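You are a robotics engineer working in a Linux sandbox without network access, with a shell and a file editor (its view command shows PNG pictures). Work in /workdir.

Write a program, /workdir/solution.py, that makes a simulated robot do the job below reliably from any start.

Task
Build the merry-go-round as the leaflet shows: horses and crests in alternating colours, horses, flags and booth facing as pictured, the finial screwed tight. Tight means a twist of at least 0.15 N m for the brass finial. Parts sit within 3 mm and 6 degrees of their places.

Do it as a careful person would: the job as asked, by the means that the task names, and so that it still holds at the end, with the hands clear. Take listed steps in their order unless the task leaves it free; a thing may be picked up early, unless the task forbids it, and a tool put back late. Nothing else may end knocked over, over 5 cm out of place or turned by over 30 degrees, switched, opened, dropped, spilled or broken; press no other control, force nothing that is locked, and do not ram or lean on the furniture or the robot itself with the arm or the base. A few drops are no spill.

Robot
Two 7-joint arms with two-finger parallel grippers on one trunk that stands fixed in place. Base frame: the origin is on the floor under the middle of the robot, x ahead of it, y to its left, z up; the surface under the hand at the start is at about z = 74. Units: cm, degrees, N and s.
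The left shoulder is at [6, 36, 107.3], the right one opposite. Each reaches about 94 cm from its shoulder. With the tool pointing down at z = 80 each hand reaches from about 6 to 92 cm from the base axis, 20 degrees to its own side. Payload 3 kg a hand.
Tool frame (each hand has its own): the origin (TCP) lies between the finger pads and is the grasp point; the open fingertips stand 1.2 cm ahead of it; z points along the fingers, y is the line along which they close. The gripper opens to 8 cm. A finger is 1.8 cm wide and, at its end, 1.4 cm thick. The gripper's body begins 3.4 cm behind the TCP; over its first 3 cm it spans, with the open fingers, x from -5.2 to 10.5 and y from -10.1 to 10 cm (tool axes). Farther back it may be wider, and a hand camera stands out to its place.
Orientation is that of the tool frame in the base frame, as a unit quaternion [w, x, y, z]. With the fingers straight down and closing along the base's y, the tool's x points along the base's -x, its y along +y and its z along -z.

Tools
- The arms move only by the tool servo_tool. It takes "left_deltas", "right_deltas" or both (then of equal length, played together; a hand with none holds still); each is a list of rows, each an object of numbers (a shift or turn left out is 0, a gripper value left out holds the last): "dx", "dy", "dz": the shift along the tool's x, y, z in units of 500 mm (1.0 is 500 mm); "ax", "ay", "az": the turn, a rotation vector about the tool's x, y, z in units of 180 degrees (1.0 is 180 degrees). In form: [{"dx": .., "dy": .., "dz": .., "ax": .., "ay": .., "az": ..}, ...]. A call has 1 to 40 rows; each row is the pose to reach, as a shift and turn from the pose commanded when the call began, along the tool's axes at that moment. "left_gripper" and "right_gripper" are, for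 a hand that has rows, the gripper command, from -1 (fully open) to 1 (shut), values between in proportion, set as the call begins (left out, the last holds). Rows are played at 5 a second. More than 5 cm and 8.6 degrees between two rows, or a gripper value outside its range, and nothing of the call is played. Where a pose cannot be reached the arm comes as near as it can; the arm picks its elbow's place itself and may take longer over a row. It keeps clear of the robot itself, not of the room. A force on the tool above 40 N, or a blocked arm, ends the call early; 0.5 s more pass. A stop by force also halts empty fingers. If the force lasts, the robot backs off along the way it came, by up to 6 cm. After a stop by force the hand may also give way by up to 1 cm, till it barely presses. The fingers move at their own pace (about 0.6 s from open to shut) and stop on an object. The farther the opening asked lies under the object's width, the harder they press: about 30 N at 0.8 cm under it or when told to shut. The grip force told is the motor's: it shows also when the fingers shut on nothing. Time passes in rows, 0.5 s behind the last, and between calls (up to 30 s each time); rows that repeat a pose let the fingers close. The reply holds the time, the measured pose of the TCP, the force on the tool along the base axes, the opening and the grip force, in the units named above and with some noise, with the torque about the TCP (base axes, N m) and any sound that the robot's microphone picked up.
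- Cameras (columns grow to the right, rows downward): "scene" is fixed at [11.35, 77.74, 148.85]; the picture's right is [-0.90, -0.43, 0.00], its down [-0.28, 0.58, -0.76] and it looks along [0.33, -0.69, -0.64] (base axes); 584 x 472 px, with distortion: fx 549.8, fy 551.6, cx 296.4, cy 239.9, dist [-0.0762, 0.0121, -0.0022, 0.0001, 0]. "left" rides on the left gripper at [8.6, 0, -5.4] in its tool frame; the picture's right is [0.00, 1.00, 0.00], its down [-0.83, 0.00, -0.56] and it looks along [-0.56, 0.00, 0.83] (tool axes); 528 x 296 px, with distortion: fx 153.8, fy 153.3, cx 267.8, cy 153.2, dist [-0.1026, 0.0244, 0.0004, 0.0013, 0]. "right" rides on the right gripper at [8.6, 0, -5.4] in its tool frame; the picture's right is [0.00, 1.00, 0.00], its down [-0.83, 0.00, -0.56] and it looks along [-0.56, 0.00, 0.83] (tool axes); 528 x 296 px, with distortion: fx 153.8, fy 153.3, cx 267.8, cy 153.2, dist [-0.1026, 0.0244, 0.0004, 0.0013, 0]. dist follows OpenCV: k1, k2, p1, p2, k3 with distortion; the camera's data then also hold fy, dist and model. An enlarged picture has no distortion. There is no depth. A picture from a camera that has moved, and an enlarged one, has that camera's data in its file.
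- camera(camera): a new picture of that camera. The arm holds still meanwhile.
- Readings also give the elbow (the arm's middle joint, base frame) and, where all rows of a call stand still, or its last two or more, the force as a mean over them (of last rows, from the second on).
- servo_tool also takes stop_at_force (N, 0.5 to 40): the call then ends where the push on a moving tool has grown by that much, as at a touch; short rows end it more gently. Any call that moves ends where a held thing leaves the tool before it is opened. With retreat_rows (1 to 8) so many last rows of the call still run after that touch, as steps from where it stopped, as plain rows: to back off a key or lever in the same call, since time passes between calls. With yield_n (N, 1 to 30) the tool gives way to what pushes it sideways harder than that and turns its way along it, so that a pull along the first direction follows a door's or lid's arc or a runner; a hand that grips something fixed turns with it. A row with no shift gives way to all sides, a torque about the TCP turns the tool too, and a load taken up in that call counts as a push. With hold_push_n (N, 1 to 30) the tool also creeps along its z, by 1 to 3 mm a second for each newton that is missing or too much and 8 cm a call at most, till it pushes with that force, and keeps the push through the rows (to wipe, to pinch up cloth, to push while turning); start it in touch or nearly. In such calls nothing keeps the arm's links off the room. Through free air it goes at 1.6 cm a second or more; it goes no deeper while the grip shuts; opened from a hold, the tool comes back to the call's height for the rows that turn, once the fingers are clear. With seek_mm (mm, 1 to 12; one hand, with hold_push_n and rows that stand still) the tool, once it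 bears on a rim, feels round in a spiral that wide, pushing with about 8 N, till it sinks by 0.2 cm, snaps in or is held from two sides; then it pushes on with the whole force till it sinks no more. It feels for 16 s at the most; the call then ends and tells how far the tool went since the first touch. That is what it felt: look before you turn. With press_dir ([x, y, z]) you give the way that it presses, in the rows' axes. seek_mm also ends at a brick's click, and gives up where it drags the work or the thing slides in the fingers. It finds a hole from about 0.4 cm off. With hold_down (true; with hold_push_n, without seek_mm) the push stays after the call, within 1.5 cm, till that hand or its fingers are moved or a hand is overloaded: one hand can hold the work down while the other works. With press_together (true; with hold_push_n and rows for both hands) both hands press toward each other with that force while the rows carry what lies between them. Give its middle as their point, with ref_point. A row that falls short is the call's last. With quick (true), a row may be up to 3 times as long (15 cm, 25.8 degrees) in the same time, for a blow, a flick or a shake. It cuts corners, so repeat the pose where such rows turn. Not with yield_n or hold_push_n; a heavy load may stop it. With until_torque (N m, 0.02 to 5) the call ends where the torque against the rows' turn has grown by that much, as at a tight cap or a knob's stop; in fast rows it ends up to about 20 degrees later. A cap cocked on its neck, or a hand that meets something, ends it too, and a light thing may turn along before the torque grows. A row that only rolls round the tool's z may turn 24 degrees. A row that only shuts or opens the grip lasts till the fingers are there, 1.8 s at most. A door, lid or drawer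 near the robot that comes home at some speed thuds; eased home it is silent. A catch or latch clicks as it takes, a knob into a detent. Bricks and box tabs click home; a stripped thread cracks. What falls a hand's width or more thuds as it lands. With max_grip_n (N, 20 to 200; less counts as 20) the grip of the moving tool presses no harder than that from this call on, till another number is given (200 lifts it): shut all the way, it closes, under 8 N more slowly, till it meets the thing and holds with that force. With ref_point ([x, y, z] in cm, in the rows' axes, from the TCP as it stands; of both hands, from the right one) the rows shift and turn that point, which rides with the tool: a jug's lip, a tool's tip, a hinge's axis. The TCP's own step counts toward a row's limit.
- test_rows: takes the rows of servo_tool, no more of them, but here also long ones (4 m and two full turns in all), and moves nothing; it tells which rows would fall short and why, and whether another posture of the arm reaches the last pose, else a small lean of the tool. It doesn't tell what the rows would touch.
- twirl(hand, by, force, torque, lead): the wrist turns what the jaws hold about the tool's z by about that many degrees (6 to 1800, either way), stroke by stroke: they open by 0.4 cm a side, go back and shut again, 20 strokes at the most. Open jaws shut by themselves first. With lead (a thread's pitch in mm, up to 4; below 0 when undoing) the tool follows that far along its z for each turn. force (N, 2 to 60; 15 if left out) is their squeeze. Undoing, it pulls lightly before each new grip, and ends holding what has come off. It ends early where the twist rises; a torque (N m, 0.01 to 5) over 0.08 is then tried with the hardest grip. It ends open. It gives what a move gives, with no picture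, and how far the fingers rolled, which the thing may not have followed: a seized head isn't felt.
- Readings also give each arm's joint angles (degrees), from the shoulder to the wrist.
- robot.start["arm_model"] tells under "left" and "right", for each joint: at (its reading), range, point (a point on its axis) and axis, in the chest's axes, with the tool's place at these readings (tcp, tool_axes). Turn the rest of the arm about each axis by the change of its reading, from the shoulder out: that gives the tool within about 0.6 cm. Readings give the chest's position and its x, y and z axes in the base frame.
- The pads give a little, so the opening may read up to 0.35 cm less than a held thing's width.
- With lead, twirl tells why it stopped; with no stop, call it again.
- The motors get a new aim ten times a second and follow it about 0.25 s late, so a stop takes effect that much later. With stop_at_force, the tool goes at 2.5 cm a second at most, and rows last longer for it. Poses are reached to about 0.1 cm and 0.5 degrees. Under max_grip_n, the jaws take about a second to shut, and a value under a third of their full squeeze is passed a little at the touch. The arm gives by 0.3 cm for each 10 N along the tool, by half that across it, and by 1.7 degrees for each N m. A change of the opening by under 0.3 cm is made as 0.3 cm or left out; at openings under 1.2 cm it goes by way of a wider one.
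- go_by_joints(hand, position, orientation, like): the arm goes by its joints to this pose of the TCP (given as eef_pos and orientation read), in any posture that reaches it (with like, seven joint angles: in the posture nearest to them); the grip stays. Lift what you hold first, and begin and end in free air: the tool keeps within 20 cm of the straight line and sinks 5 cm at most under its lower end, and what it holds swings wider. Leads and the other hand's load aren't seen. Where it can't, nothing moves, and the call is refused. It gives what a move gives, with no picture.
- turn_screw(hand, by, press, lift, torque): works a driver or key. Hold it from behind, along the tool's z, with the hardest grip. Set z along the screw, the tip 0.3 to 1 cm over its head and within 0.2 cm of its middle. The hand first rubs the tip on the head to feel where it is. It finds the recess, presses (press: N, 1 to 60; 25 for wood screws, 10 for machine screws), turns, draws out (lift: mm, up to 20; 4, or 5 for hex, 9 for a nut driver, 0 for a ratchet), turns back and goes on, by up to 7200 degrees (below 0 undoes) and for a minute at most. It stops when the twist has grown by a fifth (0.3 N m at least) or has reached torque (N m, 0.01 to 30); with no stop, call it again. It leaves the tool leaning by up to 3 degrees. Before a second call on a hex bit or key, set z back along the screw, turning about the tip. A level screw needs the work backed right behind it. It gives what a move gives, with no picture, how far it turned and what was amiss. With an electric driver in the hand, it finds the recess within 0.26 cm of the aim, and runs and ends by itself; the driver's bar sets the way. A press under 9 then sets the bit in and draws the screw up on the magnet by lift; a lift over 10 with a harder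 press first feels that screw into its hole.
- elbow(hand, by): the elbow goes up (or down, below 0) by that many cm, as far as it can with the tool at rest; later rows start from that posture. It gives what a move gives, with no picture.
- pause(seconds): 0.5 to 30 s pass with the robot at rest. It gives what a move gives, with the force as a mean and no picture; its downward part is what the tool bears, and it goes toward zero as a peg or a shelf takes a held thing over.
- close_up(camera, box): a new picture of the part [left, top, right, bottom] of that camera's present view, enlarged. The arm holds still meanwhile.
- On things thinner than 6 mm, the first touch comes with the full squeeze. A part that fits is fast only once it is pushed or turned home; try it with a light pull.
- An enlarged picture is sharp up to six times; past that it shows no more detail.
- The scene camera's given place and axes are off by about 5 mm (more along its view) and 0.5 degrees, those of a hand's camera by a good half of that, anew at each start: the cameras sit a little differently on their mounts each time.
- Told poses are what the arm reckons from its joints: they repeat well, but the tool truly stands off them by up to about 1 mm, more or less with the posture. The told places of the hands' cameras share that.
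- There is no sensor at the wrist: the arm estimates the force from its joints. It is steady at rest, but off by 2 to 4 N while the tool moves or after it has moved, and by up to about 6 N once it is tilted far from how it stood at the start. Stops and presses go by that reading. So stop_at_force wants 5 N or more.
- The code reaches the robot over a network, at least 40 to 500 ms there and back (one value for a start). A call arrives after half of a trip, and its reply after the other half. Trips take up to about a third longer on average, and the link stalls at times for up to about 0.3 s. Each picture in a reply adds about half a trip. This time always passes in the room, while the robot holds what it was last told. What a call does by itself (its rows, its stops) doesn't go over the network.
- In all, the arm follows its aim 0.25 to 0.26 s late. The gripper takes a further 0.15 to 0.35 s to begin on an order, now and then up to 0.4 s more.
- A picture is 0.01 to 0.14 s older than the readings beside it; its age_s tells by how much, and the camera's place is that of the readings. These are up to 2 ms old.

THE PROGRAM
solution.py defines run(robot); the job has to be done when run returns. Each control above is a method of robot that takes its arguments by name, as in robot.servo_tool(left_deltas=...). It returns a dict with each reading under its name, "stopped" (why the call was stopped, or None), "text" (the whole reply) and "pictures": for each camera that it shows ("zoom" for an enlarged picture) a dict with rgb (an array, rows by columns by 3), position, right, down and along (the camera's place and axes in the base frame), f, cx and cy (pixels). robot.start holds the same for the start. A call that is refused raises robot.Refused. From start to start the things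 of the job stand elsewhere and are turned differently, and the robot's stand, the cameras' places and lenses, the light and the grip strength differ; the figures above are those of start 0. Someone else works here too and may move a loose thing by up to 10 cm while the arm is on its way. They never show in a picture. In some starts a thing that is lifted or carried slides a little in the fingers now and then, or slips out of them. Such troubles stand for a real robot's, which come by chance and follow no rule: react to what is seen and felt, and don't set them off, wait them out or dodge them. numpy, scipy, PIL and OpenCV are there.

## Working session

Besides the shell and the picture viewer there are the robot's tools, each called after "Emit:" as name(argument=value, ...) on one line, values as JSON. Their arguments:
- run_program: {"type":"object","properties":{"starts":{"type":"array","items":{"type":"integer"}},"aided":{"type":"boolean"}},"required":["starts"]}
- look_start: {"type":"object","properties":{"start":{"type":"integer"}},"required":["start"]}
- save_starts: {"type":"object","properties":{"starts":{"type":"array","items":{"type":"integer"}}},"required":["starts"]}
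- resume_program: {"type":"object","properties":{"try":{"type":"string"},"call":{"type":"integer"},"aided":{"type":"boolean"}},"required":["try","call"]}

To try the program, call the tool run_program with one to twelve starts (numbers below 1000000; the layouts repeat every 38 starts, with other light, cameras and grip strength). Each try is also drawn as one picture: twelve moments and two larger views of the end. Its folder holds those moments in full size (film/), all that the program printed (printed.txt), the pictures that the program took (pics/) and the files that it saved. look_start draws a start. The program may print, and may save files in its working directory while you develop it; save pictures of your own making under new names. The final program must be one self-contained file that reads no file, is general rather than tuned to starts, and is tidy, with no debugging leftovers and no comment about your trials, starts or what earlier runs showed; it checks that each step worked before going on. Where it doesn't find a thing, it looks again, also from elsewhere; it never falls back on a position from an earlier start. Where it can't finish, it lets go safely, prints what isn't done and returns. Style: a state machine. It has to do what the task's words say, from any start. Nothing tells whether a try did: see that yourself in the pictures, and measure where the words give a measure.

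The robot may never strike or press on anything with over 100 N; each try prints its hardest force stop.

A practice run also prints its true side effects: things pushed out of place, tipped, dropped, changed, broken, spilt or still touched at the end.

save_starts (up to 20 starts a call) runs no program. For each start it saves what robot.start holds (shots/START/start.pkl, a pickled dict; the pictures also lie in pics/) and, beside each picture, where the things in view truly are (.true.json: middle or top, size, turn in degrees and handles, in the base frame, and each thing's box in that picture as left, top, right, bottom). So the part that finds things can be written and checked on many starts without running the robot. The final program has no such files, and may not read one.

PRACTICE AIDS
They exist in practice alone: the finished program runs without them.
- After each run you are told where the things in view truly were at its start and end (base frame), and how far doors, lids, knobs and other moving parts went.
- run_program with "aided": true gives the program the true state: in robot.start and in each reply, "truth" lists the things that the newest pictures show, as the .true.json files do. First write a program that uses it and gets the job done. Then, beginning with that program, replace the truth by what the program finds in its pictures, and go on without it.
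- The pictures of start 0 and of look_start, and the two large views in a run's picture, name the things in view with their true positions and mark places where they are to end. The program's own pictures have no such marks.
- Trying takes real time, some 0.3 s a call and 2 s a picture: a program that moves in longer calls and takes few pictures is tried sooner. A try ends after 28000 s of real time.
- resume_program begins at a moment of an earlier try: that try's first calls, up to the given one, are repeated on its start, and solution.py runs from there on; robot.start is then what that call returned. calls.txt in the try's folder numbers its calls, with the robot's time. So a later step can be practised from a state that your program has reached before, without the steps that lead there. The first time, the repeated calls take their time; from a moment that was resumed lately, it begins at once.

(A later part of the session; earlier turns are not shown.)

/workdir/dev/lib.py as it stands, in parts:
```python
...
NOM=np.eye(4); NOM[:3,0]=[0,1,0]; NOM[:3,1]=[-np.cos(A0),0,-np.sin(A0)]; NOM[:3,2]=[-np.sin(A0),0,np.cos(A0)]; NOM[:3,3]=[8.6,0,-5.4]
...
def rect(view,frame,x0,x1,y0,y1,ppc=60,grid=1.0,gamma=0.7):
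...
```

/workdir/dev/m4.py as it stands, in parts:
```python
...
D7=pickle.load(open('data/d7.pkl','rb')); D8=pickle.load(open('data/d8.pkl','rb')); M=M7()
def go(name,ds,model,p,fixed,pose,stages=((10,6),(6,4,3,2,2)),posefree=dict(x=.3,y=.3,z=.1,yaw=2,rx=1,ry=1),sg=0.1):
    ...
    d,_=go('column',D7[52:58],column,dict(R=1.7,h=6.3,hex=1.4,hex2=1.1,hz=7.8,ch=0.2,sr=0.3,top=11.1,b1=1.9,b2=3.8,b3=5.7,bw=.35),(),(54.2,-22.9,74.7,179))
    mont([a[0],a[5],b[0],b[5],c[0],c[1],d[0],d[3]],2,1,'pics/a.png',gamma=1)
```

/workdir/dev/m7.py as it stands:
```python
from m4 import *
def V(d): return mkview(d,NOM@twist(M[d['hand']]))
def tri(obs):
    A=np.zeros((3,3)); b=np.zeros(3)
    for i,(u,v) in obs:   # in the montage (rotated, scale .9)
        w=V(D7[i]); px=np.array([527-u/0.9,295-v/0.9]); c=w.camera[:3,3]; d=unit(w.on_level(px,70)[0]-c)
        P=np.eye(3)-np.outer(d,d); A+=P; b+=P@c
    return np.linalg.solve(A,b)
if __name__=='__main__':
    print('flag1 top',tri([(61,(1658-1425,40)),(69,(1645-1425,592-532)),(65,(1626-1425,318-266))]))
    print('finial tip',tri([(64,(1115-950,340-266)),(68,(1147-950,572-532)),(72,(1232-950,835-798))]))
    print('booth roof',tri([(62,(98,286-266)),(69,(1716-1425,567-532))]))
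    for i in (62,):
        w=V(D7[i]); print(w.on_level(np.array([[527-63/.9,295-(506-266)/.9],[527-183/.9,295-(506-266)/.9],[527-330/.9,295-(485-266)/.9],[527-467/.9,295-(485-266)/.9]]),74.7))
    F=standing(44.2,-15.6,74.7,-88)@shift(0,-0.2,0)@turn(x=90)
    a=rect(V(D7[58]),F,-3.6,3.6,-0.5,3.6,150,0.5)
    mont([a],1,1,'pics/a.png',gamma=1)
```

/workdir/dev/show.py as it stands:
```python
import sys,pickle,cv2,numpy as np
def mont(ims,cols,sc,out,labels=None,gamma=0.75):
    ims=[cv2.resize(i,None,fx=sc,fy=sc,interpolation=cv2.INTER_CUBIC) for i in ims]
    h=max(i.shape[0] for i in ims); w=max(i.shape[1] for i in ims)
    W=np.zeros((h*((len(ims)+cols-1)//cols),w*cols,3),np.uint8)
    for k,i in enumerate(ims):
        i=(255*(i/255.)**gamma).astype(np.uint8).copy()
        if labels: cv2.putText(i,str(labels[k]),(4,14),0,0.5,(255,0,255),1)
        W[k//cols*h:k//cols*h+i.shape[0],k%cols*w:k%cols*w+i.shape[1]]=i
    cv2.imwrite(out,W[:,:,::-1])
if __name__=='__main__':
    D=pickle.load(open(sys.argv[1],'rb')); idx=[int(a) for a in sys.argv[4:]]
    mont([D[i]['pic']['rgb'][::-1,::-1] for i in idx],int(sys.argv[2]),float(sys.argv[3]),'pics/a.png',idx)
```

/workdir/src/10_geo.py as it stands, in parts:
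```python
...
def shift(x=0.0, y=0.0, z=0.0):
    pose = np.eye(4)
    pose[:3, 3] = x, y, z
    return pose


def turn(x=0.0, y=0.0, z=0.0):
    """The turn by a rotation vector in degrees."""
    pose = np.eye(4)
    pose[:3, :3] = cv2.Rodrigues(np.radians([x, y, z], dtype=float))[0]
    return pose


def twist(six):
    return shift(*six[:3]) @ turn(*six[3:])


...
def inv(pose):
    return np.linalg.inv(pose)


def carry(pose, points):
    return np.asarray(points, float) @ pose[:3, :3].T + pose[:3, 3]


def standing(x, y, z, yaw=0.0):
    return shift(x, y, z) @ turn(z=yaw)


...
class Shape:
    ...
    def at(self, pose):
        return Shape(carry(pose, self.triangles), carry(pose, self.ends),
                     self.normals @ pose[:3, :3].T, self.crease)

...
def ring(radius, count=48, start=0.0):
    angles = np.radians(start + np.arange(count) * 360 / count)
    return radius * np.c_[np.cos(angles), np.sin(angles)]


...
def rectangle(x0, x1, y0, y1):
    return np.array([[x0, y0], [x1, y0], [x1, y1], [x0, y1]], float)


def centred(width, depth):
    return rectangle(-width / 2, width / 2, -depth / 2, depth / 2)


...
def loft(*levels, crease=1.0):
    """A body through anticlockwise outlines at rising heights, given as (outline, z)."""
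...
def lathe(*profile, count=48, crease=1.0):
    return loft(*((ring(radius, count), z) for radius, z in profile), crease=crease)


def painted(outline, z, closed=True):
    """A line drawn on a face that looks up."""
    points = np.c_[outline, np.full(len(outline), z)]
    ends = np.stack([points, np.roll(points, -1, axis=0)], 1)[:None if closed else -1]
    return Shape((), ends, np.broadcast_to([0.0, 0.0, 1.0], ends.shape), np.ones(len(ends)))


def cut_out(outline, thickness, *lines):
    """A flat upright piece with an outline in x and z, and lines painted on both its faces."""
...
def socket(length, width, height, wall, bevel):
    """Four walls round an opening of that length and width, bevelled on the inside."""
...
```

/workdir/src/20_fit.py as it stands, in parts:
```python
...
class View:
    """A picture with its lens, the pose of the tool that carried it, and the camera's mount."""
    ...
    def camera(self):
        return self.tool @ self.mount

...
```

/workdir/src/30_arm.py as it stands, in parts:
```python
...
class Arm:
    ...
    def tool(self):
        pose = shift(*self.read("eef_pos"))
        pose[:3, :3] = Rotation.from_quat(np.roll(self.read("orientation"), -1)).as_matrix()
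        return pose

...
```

View /workdir/pics/b.png

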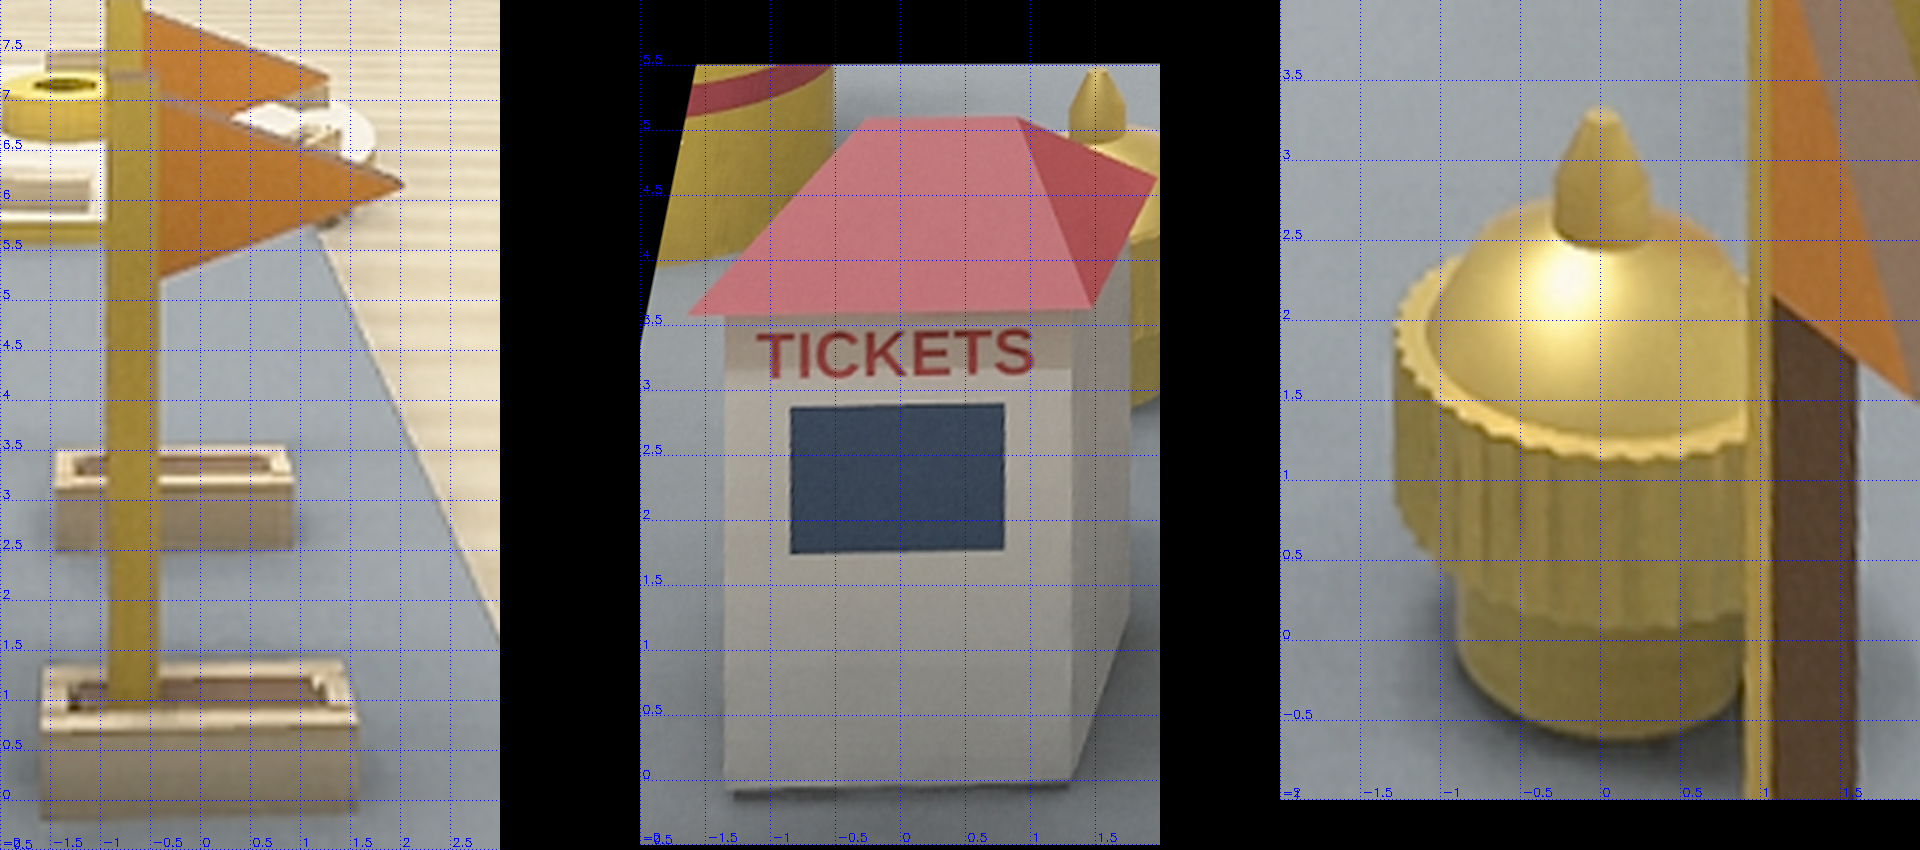

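```bash
cd /workdir && cat > dev/m9.py <<'E'
from m4 import *
def oval(x,z,a,b,n): 
    r=ring(1,n)*[a,b]+[x,z]; return np.r_[r,r[:1]]
HO=[(-0.45,0),(0.45,0),(0.6,0.15),(0.6,0.95),(0.3,0.95),(0.3,2.9),(0.97,3.02),(1.75,2.8),(1.63,2.1),(1.95,2.05),(2.07,3.05),(1.42,3.3),(1.5,3.65),(1.8,4.5),(2.2,4.3),(2.42,4.6),(1.58,5.6),(1.48,5.27),(1.33,5.3),(0.87,4.2),(0.3,4.33),(0.3,7.8),(-0.3,7.8),(-0.3,4.33),(-0.8,4.25),(-1.2,4.05),(-1.38,3.9),(-1.38,4.02),(-1.95,4.02),(-2.3,3.25),(-2.07,2.85),(-1.5,3.5),(-1.38,3.25),(-1.66,2.35),(-2.3,1.82),(-2.07,1.55),(-1.35,2.08),(-0.72,2.97),(-0.3,2.9),(-0.3,0.95),(-0.6,0.95),(-0.6,0.15)]
def pv(O): return {f'{c}v{i}_':O[i][j] for i in range(len(O)) for j,c in enumerate('uw')}
def ov(p,n): return np.array([[p[f'uv{i}_'],p[f'wv{i}_']] for i in range(n)])
def horse(p): return cut_out(ov(p,len(HO)),p['th'])+socket(1.24,0.64,p['sh'],.32,.125)
fixedH=[f'uv{i}_' for i in (0,1,2,3,4,5,20,21,22,23,38,39,40,41)]+[f'wv{i}_' for i in (0,1,2,41)]
a,q=go('horse',D8[8:13],horse,dict(pv(HO),th=0.6,sh=0.9),fixedH,(48.1,36.7,74.7,-93),sg=0.04,stages=((8,5),(4,3,2,2)))
print(np.round(ov(q,len(HO)),2).tolist())
def flag(p):
    O=[(-1.1,0),(1.1,0),(p['fw'],.15),(p['fw'],p['fh']),(p['p1'],p['fh']),(p['p1'],p['z0']),(p['tip'],(p['z0']+p['z1'])/2),(p['p1'],p['z1']),(p['p1'],p['top']),(p['p0'],p['top']),(p['p0'],p['fh']),(-p['fw'],p['fh']),(-p['fw'],.15)]
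    return cut_out(O,p['th'],[(p['p1'],p['z0']),(p['p1'],p['z1'])])+socket(p['sl'],0.44,p['sh'],.32,.125)
b,q=go('flag',[D7[i] for i in (61,62,63,64,65,66,67,69,70,71)],flag,dict(fw=1.25,fh=0.95,p0=-.93,p1=-.43,z0=5.2,z1=7,tip=2,top=7.2,th=.4,sl=2.54,sh=1.0),(),(45.3,-35.62,74.7,-88))
def booth(p):
    s=loft((centred(p['w']-2*p['c'],p['d']-2*p['c']),0),(centred(p['w'],p['d']),p['c']),(centred(p['w'],p['d']),p['h']))+loft((centred(p['rw'],p['rd']),p['h']),(centred(p['ridge'],0.02),p['top']),crease=.7)
    return s+painted(rectangle(-p['ww'],p['ww'],p['w0'],p['w1']),p['d']/2).at(turn(x=90))
c,q=go('booth',[D7[i] for i in (61,62,64,65,66,68,69,70)],booth,dict(w=2.6,d=2.0,c=.12,h=3.8,rw=3.0,rd=2.4,ridge=1.2,top=4.8,ww=.83,w0=1.8,w1=2.95),(),(44.96,-29.6,74.7,-90),posefree=dict(x=.3,y=.3,z=.03,yaw=5,rx=.3,ry=.3))
def finial(p):
    return lathe((p['r0'],0),(p['r0'],p['z0']),count=24)+lathe((p['r1'],p['z0']),(p['r1'],p['z1']),count=32)+lathe((p['r2'],p['z1']),(p['r3'],2.3),(p['r4'],2.55),(p['r5'],p['z5']),count=24,crease=.5)+lathe((p['r5'],p['z5']),(p['r5'],p['z6']),(0.08,p['top']),count=12,crease=0)
d,q=go('finial',[D7[i] for i in (65,66,68,69,70,72)],finial,dict(r0=.9,z0=.9,r1=1.3,z1=1.9,r2=1.1,r3=.9,r4=.6,r5=.3,z5=2.65,z6=2.95,top=3.35),(),(50.08,-29.4,74.7,0),posefree=dict(x=.3,y=.3,z=.03,rx=.3,ry=.3))
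mont([a[2],a[3],b[0],b[8],c[1],c[7],d[2],d[5]],2,1,'pics/a.png',gamma=1)
E
python dev/m9.py | cut -c1-700
```

```text
== horse
reach 2 n 2495 rms 0.186 inl 0.84
reach 2 n 2494 rms 0.186 inl 0.83
x=48.108(0.026)  y=36.763(0.021)  z=74.712(0.027)  yaw=-93.413(0.213)  rx=0.115(0.139)  ry=-0.131(0.082)  wv3_=0.959(0.027)  wv4_=0.959(0.025)  wv5_=2.883(0.027)  uv6_=0.974(0.037)  wv6_=3.028(0.022)  uv7_=1.748(0.026)  wv7_=2.795(0.021)  uv8_=1.632(0.013)  wv8_=2.100(0.027)  uv9_=1.935(0.017)  wv9_=2.049(0.036)  uv10_=2.073(0.012)  wv10_=3.051(0.017)  uv11_=1.422(0.027)  wv11_=3.298(0.021)  uv12_=1.481(0.020)  wv12_=3.658(0.038)  uv13_=1.786(0.020)  wv13_=4.512(0.035)  uv14_=2.214(0.027)  wv14_=4.310(0.023)  uv15_=2.428(0.014)  wv15_=4.596(0.020)  uv16_=1.577(0.014)  wv16_=5.604(0.020)  uv17_=1.476(0.034)  wv17_=5.268(0.037)  uv18_=1.335(0.016)  wv18_=5.294(0.032)  uv19_=0.867(0.011)  wv19_
[[-0.45, 0.0], [0.45, 0.0], [0.6, 0.15], [0.6, 0.96], [0.3, 0.96], [0.3, 2.88], [0.97, 3.03], [1.75, 2.8], [1.63, 2.1], [1.94, 2.05], [2.07, 3.05], [1.42, 3.3], [1.48, 3.66], [1.79, 4.51], [2.21, 4.31], [2.43, 4.6], [1.58, 5.6], [1.48, 5.27], [1.34, 5.29], [0.87, 4.21], [0.3, 4.34], [0.3, 7.79], [-0.3, 7.79], [-0.3, 4.34], [-0.8, 4.25], [-1.2, 4.06], [-1.38, 3.9], [-1.39, 4.01], [-1.95, 4.01], [-2.29, 3.23], [-2.09, 2.85], [-1.51, 3.51], [-1.38, 3.25], [-1.67, 2.35], [-2.29, 1.79], [-2.07, 1.55], [-1.35, 2.08], [-0.72, 2.96], [-0.3, 2.89], [-0.3, 0.96], [-0.6, 0.96], [-0.6, 0.15]]
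== flag
reach 2 n 3235 rms 0.161 inl 0.78
reach 2 n 3237 rms 0.160 inl 0.78
x=45.282(0.021)  y=-35.569(0.022)  z=74.711(0.028)  yaw=-88.059(0.165)  rx=-0.077(0.072)  ry=-0.066(0.084)  fw=1.314(0.010)  fh=0.933(0.008)  p0=-0.898(0.007)  p1=-0.397(0.007)  z0=5.175(0.015)  z1=6.970(0.017)  tip=2.094(0.015)  top=7.171(0.021)  th=0.399(0.005)  sl=2.482(0.011)  sh=0.924(0.009)
== booth
reach 2 n 1802 rms 0.153 inl 0.86
reach 2 n 1802 rms 0.152 inl 0.86
x=44.779(0.022)  y=-29.588(0.026)  z=74.697(0.025)  yaw=-87.990(0.148)  rx=0.001(0.117)  ry=-0.025(0.119)  w=2.612(0.009)  d=1.993(0.011)  c=0.112(0.032)  h=3.774(0.026)  rw=2.995(0.013)  rd=2.394(0.010)  ridge=1.220(0.022)  top=4.787(0.026)  ww=0.802(0.007)  w0=1.866(0.026)  w1=2.974(0.026)
== finial
reach 2 n 887 rms 0.158 inl 0.90
reach 2 n 885 rms 0.157 inl 0.90
x=50.057(0.025)  y=-29.378(0.038)  z=74.660(0.027)  rx=-0.149(0.258)  ry=0.064(0.211)  r0=0.895(0.017)  z0=0.916(0.021)  r1=1.287(0.006)  z1=1.914(0.018)  r2=1.096(0.005)  r3=0.888(0.017)  r4=0.602(0.055)  r5=0.305(0.010)  z5=2.619(0.028)  z6=2.931(0.050)  top=3.324(0.040)
```

View /workdir/pics/a.png

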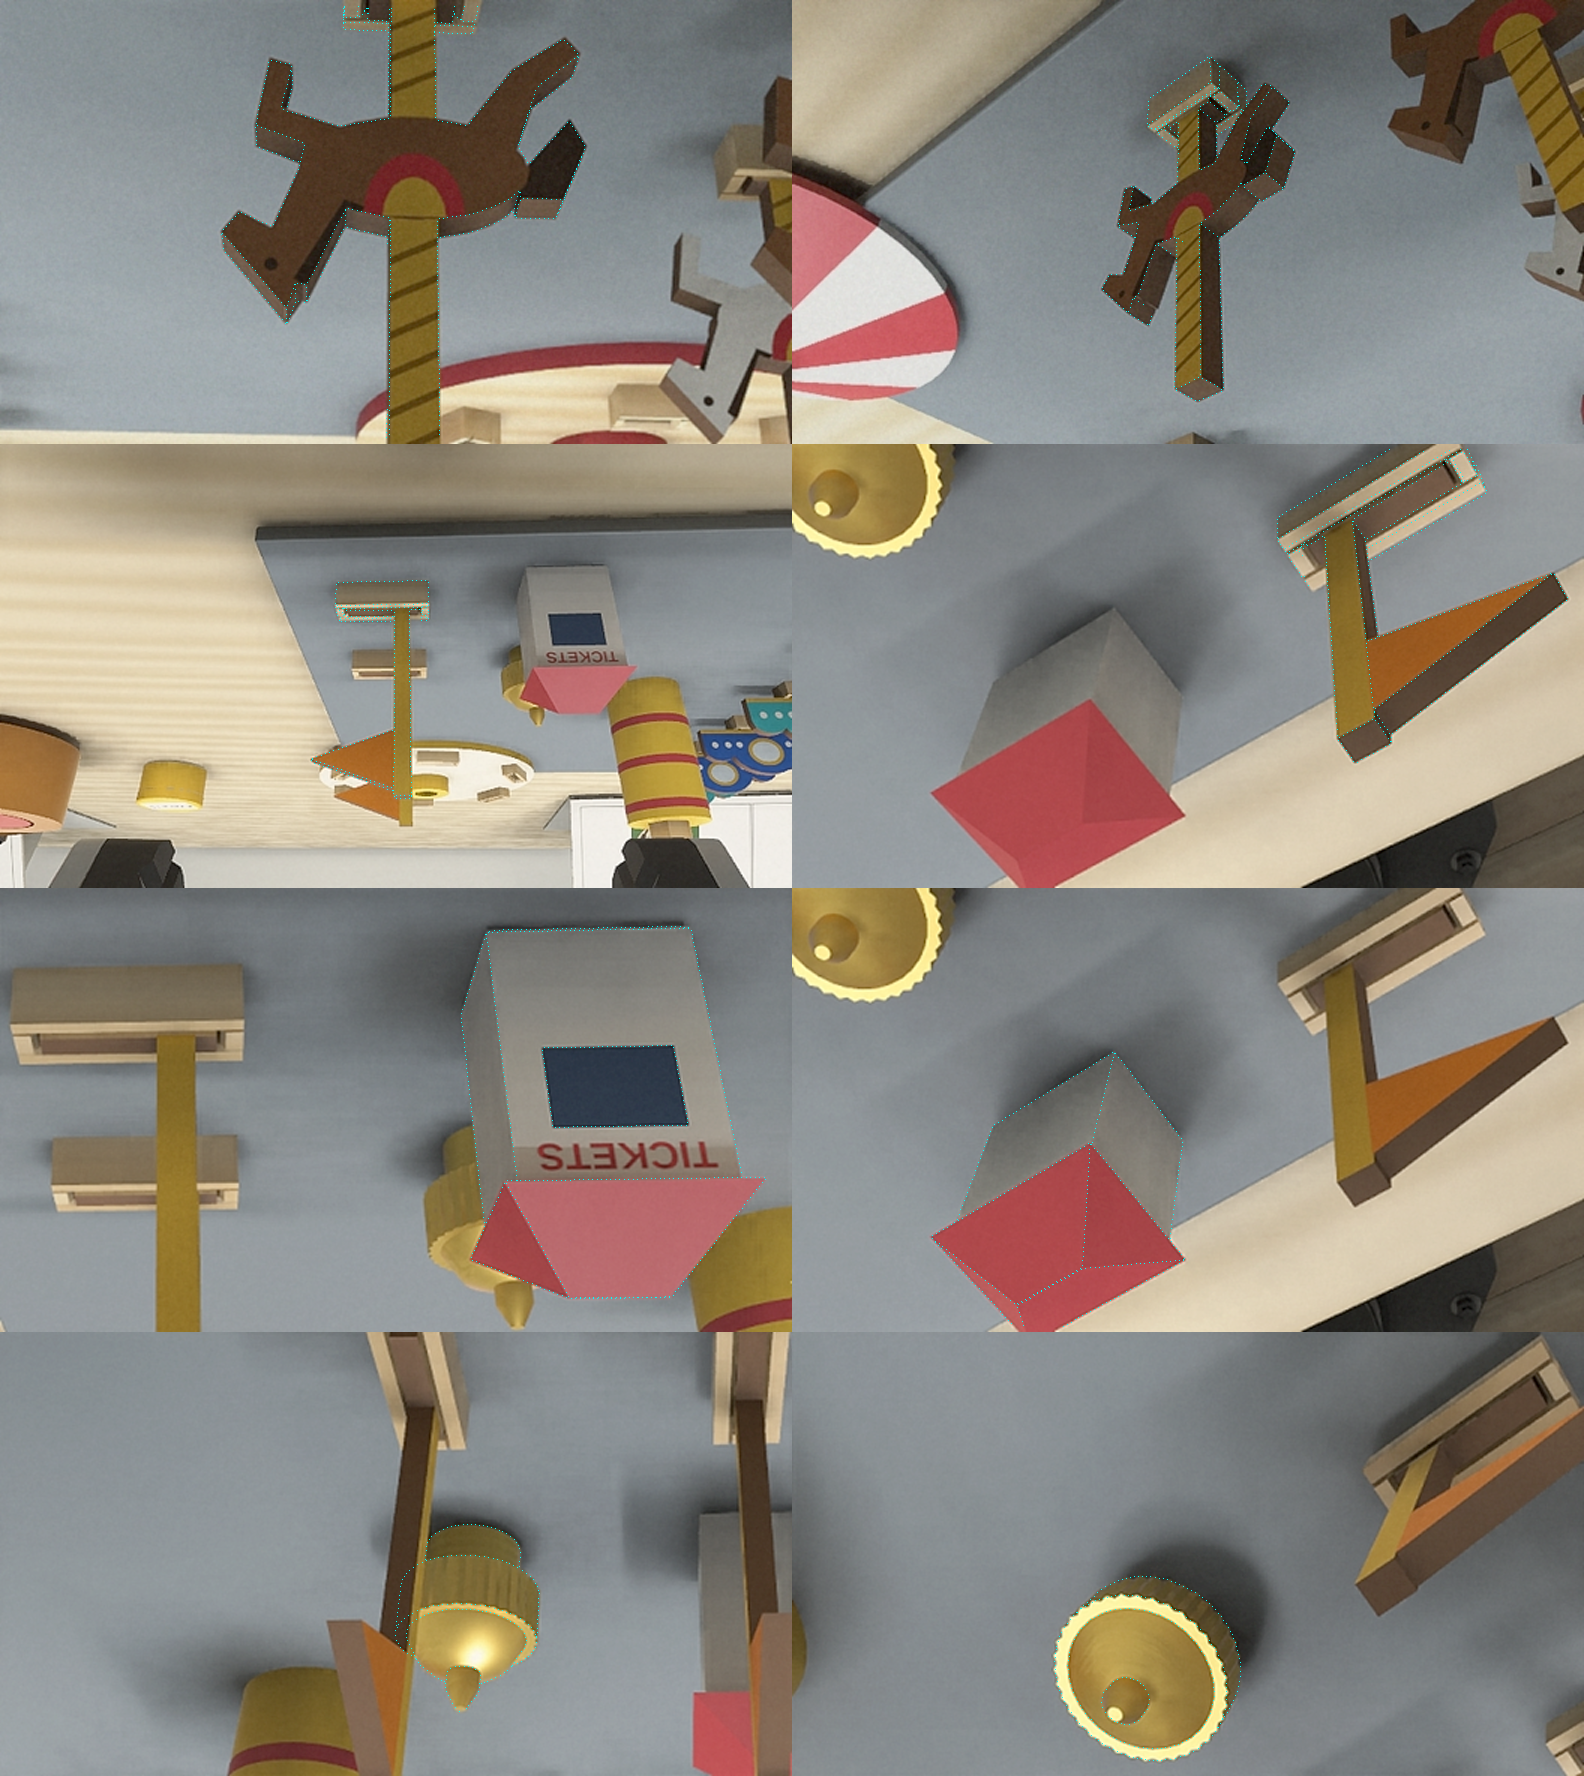

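```bash
cd /workdir && cat > dev/m10.py <<'E'
from m7 import *
ims=[]
for d in (D8[16],D8[17],D8[18],D8[19],D7[73],D7[74]):
    v=V(d); print(d['gap'])
    F=v.tool@shift(0.9,0,0)@turn(y=90)@turn(z=90)   # x->tool y
    print((inv(v.tool)@F)[:3,:3].round(1).tolist())
    w=2.5 if d['gap']<1 else 2.5
    g=d['gap']/2
    ims.append(rect(v,F,g-2.0,g+2.6,-1.6,2.2,135,0.5,0.45))
mont(ims,3,1,'pics/b.png',gamma=1)
E
python dev/m10.py
```

```text
0.0
[[0.0, -0.0, 1.0], [1.0, 0.0, -0.0], [-0.0, 1.0, 0.0]]
1.99
[[-0.0, -0.0, 1.0], [1.0, 0.0, 0.0], [-0.0, 1.0, 0.0]]
4.99
[[-0.0, -0.0, 1.0], [1.0, 0.0, -0.0], [-0.0, 1.0, 0.0]]
8.0
[[0.0, -0.0, 1.0], [1.0, 0.0, -0.0], [-0.0, 1.0, 0.0]]
0.0
[[0.0, -0.0, 1.0], [1.0, 0.0, -0.0], [-0.0, 1.0, 0.0]]
1.99
[[-0.0, -0.0, 1.0], [1.0, 0.0, -0.0], [-0.0, 1.0, 0.0]]
```

View /workdir/pics/b.png

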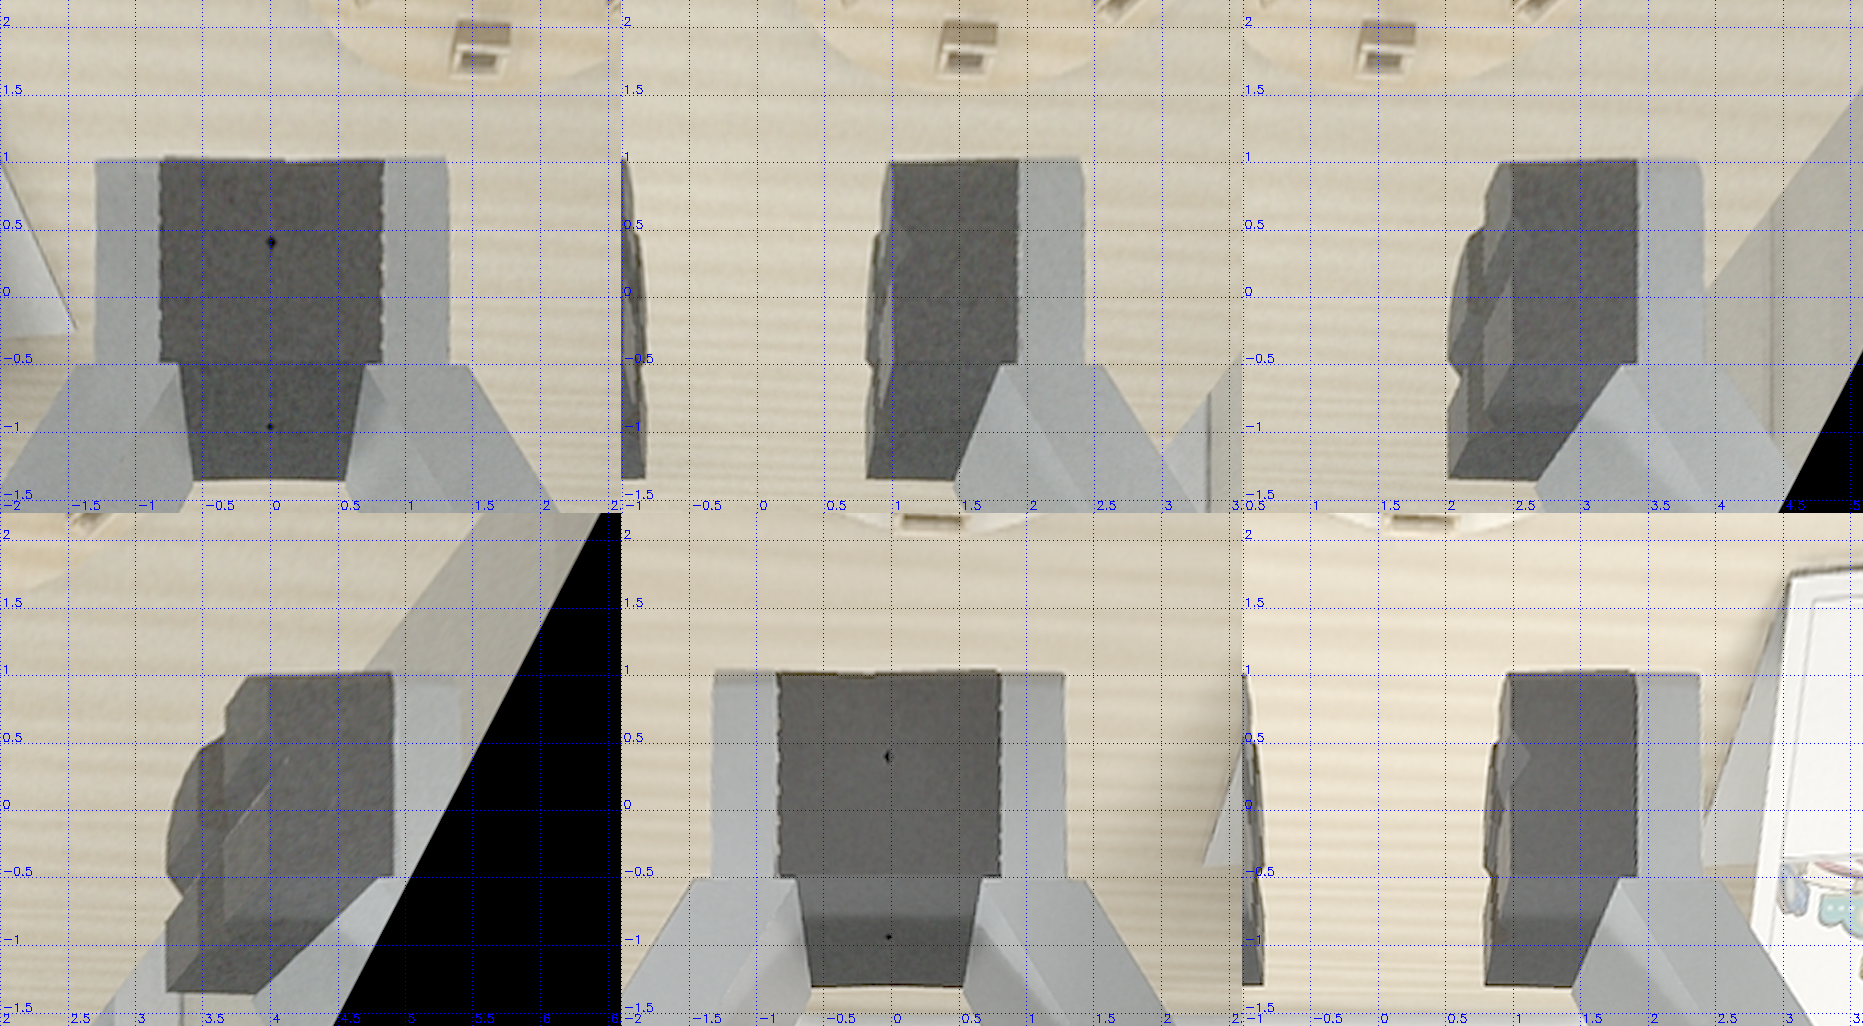

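```bash
cd /workdir
cat > dev/m11.py <<'E'
from m7 import *
ims=[]
for i in (20,21):
    d=D8[i]; v=V(d); H=d['other']
    F=H@turn(x=-90) if i==20 else H@turn(z=90)@turn(x=-90)
    print((inv(H)@F)[:3,:3].round(1).tolist(), carry(inv(H),v.camera[:3,3]))
    ims.append(rect(v,F,-15,15,-3,25,32,2,0.8))
mont(ims,2,1,'pics/b.png',gamma=1)
ims=[]
for s in range(0,38):
    S=pickle.load(open(f'shots/{s}/start.pkl','rb'))
    if s<12: print(s,S['left_eef_pos'],S['right_eef_pos'],S['chest position'])
    ims.append(S['pictures']['right']['rgb'][::-1,::-1])
mont(ims[:20],4,0.95,'pics/a.png',list(range(38)),gamma=.9)
E
python dev/m11.py
```

```text
[[1.0, -0.0, -0.0], [-0.0, 0.0, 1.0], [-0.0, -1.0, 0.0]] [ -0.052 -24.19   10.144]
[[0.0, -0.0, -1.0], [1.0, 0.0, 0.0], [0.0, -1.0, 0.0]] [-30.304   0.066  10.053]
0 [60.18, 2.14, 103.79] [44.57, -34.25, 99.99] [0.01, -0.01, 107.31]
1 [66.3, 18.55, 101.39] [58.12, -32.97, 107.72] [-0.01, 0.01, 107.31]
2 [53.14, 18.58, 103.18] [58.88, -21.65, 103.38] [-0.02, -0.01, 107.3]
3 [56.6, 20.53, 104.53] [59.25, -26.91, 102.98] [0.01, 0.02, 107.31]
4 [51.54, 12.81, 101.39] [48.55, -43.62, 103.85] [-0.01, 0.0, 107.3]
5 [55.46, 25.93, 108.53] [59.09, -19.03, 107.07] [0.0, -0.0, 107.29]
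6 [63.09, 21.36, 104.41] [55.93, -38.72, 102.48] [0.01, -0.0, 107.31]
7 [50.01, 17.79, 99.54] [45.85, -26.65, 105.55] [-0.01, -0.0, 107.29]
8 [64.61, 15.71, 107.0] [42.34, -30.72, 107.73] [-0.01, 0.01, 107.29]
9 [51.0, 20.48, 108.2] [53.78, -23.73, 106.72] [-0.01, 0.0, 107.31]
10 [61.56, 19.45, 103.88] [45.71, -33.3, 98.62] [-0.01, -0.0, 107.32]
11 [58.56, 15.99, 98.78] [57.01, -28.98, 102.07] [0.0, -0.0, 107.3]
```

View /workdir/pics/b.png

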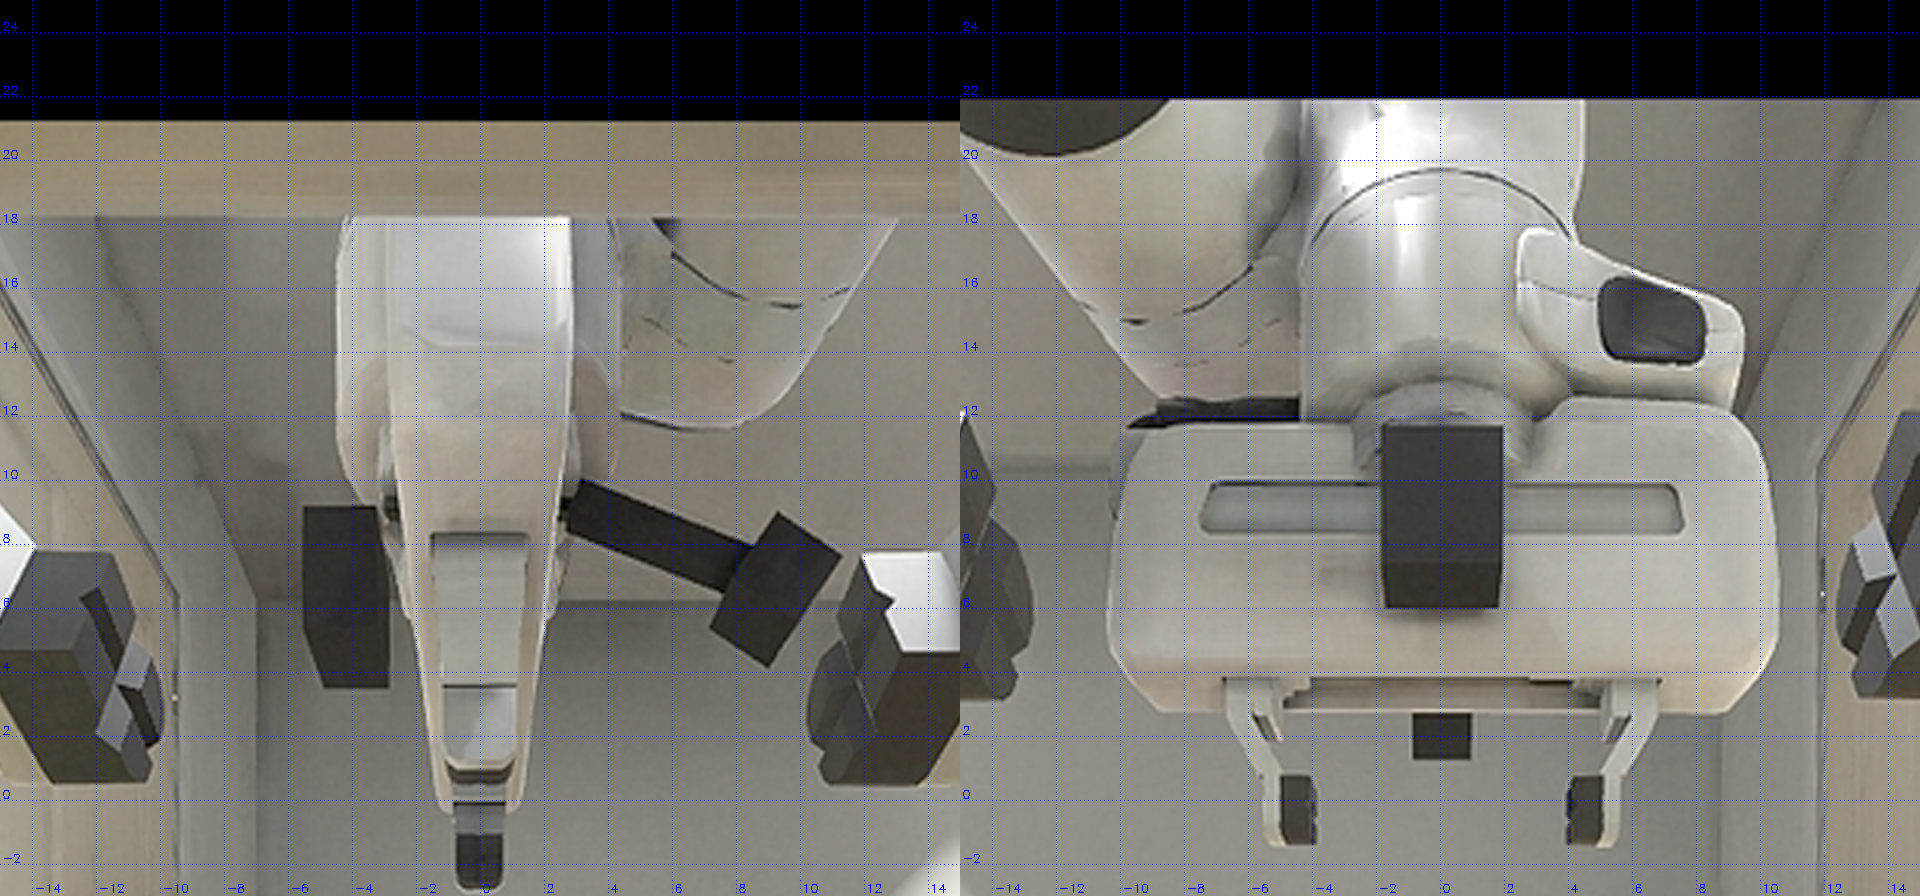

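View /workdir/pics/a.png

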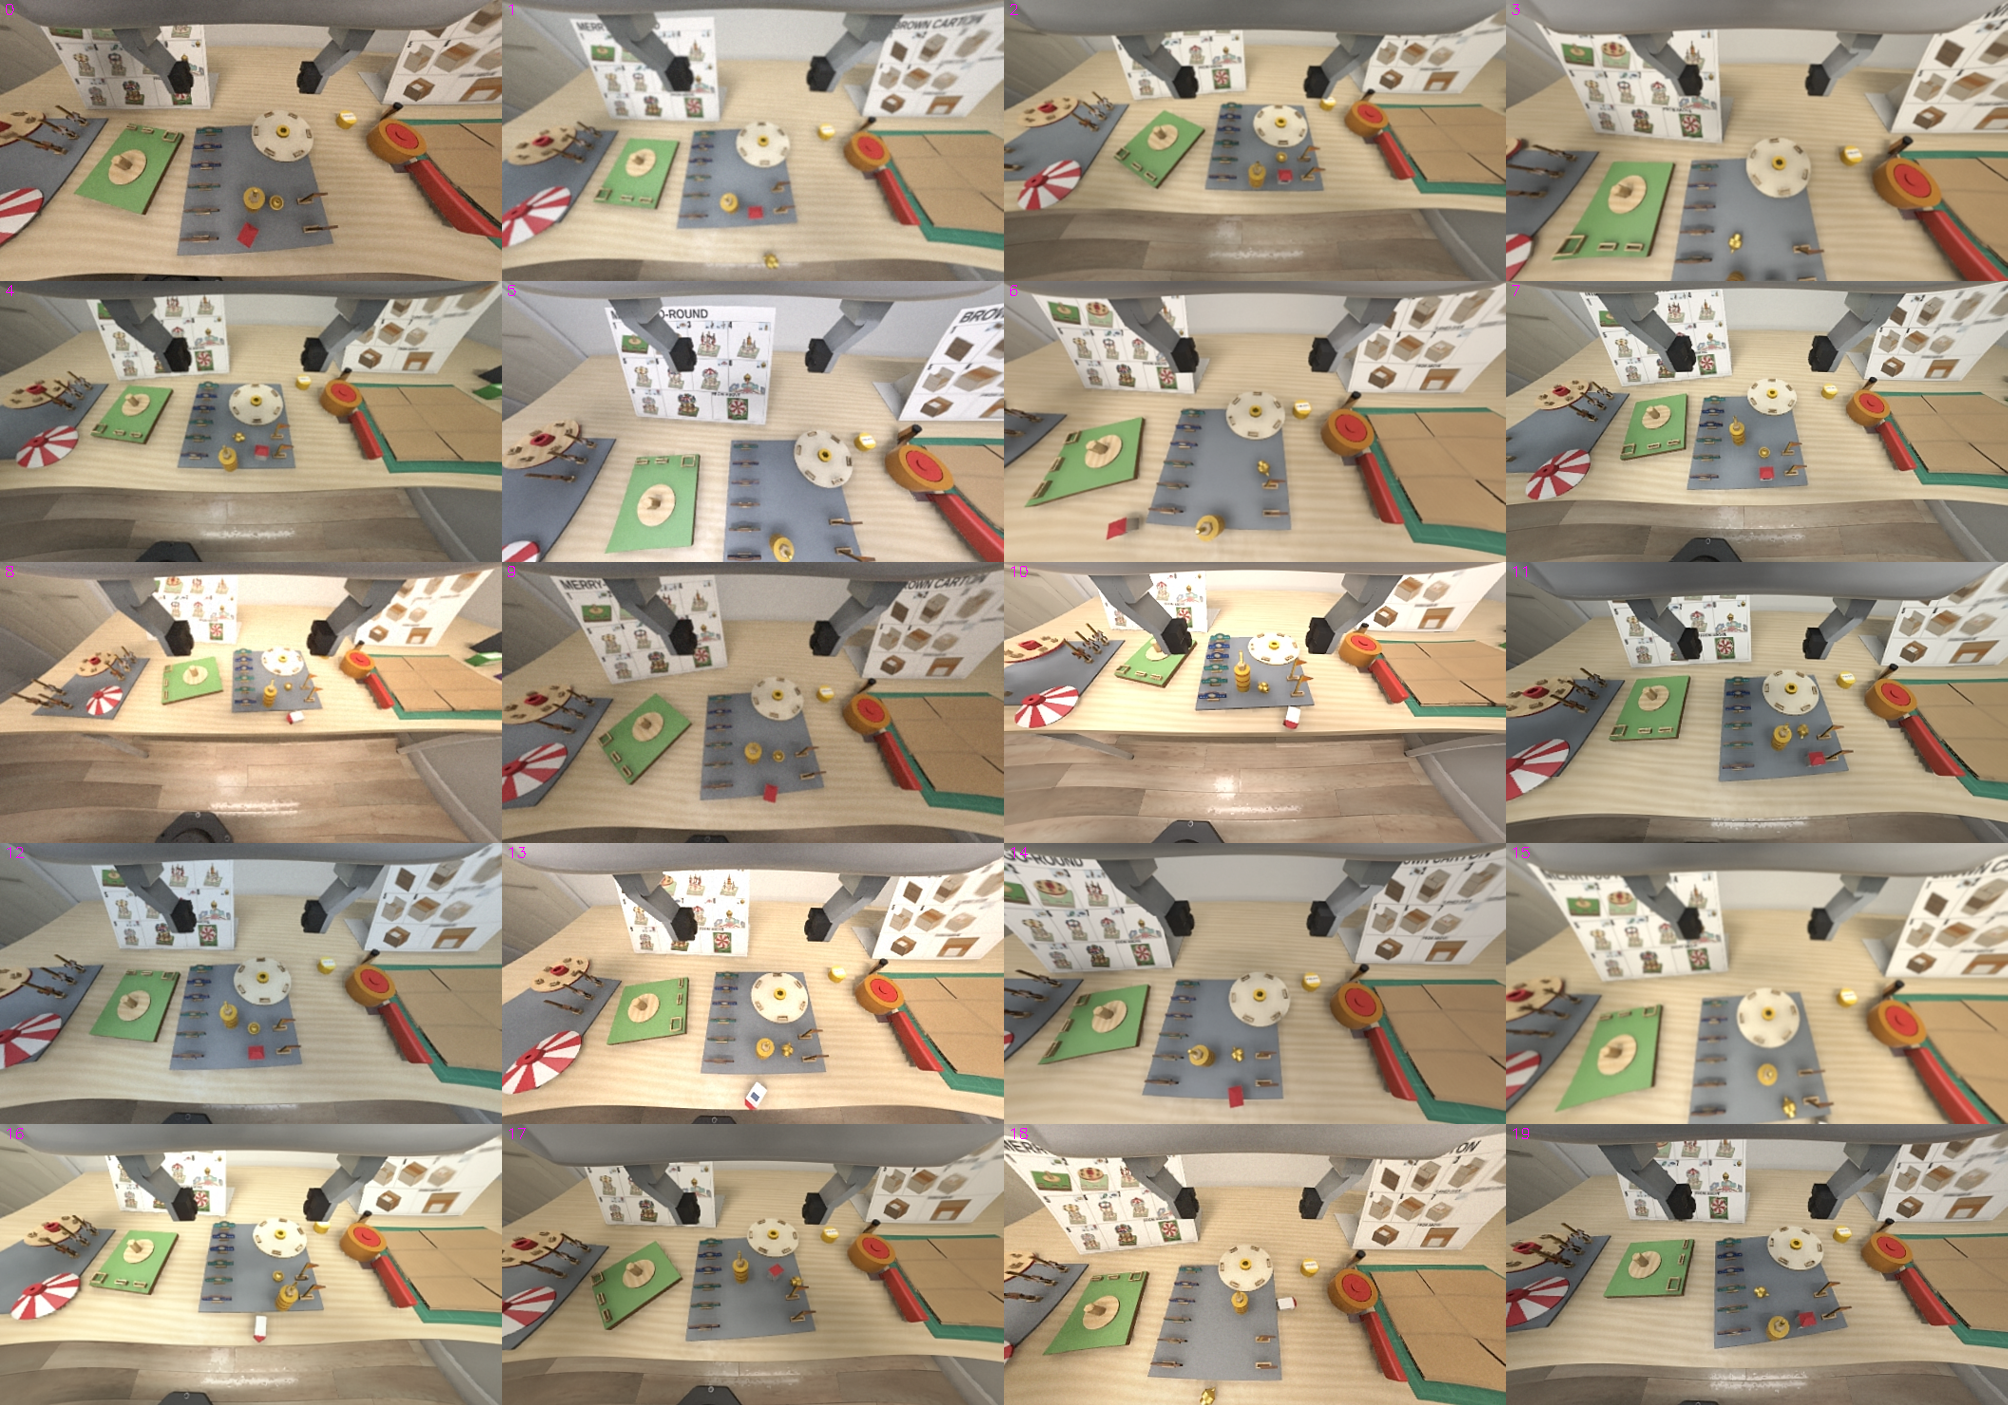

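```bash
cd /workdir
cat >> dev/lib.py <<'E'
def startviews(s):
    S=pickle.load(open(f'/workdir/shots/{s}/start.pkl','rb')); out={}
    for h in ('left','right'):
        T=shift(*S[h+'_eef_pos']); T[:3,:3]=Rotation.from_quat(np.roll(S[h+'_orientation'],-1)).as_matrix()
        out[h]=View(S['pictures'][h],T,NOM)
    return out
E
cat > dev/m12.py <<'E'
from m7 import *
ims=[]
for s in (7,9):
  vs=startviews(s)
  for h in ('left','right'):
    v=vs[h]
    if s==7: v.mount=NOM@twist(M[h])
    F=standing(0,0,74.7,-90)
    ims.append(rect(v,F,*((-58,-5) if h=='left' else (2,55)),35,88,17,5,0.8))
mont(ims,2,1,'pics/b.png',gamma=1)
v=startviews(5)
mont([v['left'].rgb[::-1,::-1],v['right'].rgb[::-1,::-1],D7[60]['pic']['rgb'][::-1,::-1],startviews(7)['left'].rgb[::-1,::-1]],2,1.8,'pics/a.png',gamma=1)
E
python dev/m12.py; ls runs runs/*/pics | head -40
```

```text
runs:
003_start7
004_start3
005_start3
006_start3
007_start7
008_start7

runs/003_start7/pics:
000_left.json
000_left.png
000_right.json
000_right.png
000_scene.json
000_scene.png
001_zoom.json
001_zoom.png
002_zoom.json
002_zoom.png
003_zoom.json
003_zoom.png
004_zoom.json
004_zoom.png

runs/004_start3/pics:
000_left.json
000_left.png
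000_right.json
000_right.png
000_scene.json
000_scene.png
003_zoom.json
003_zoom.png
004_zoom.json
004_zoom.png
005_zoom.json
005_zoom.png
006_zoom.json
006_zoom.png
007_zoom.json
```

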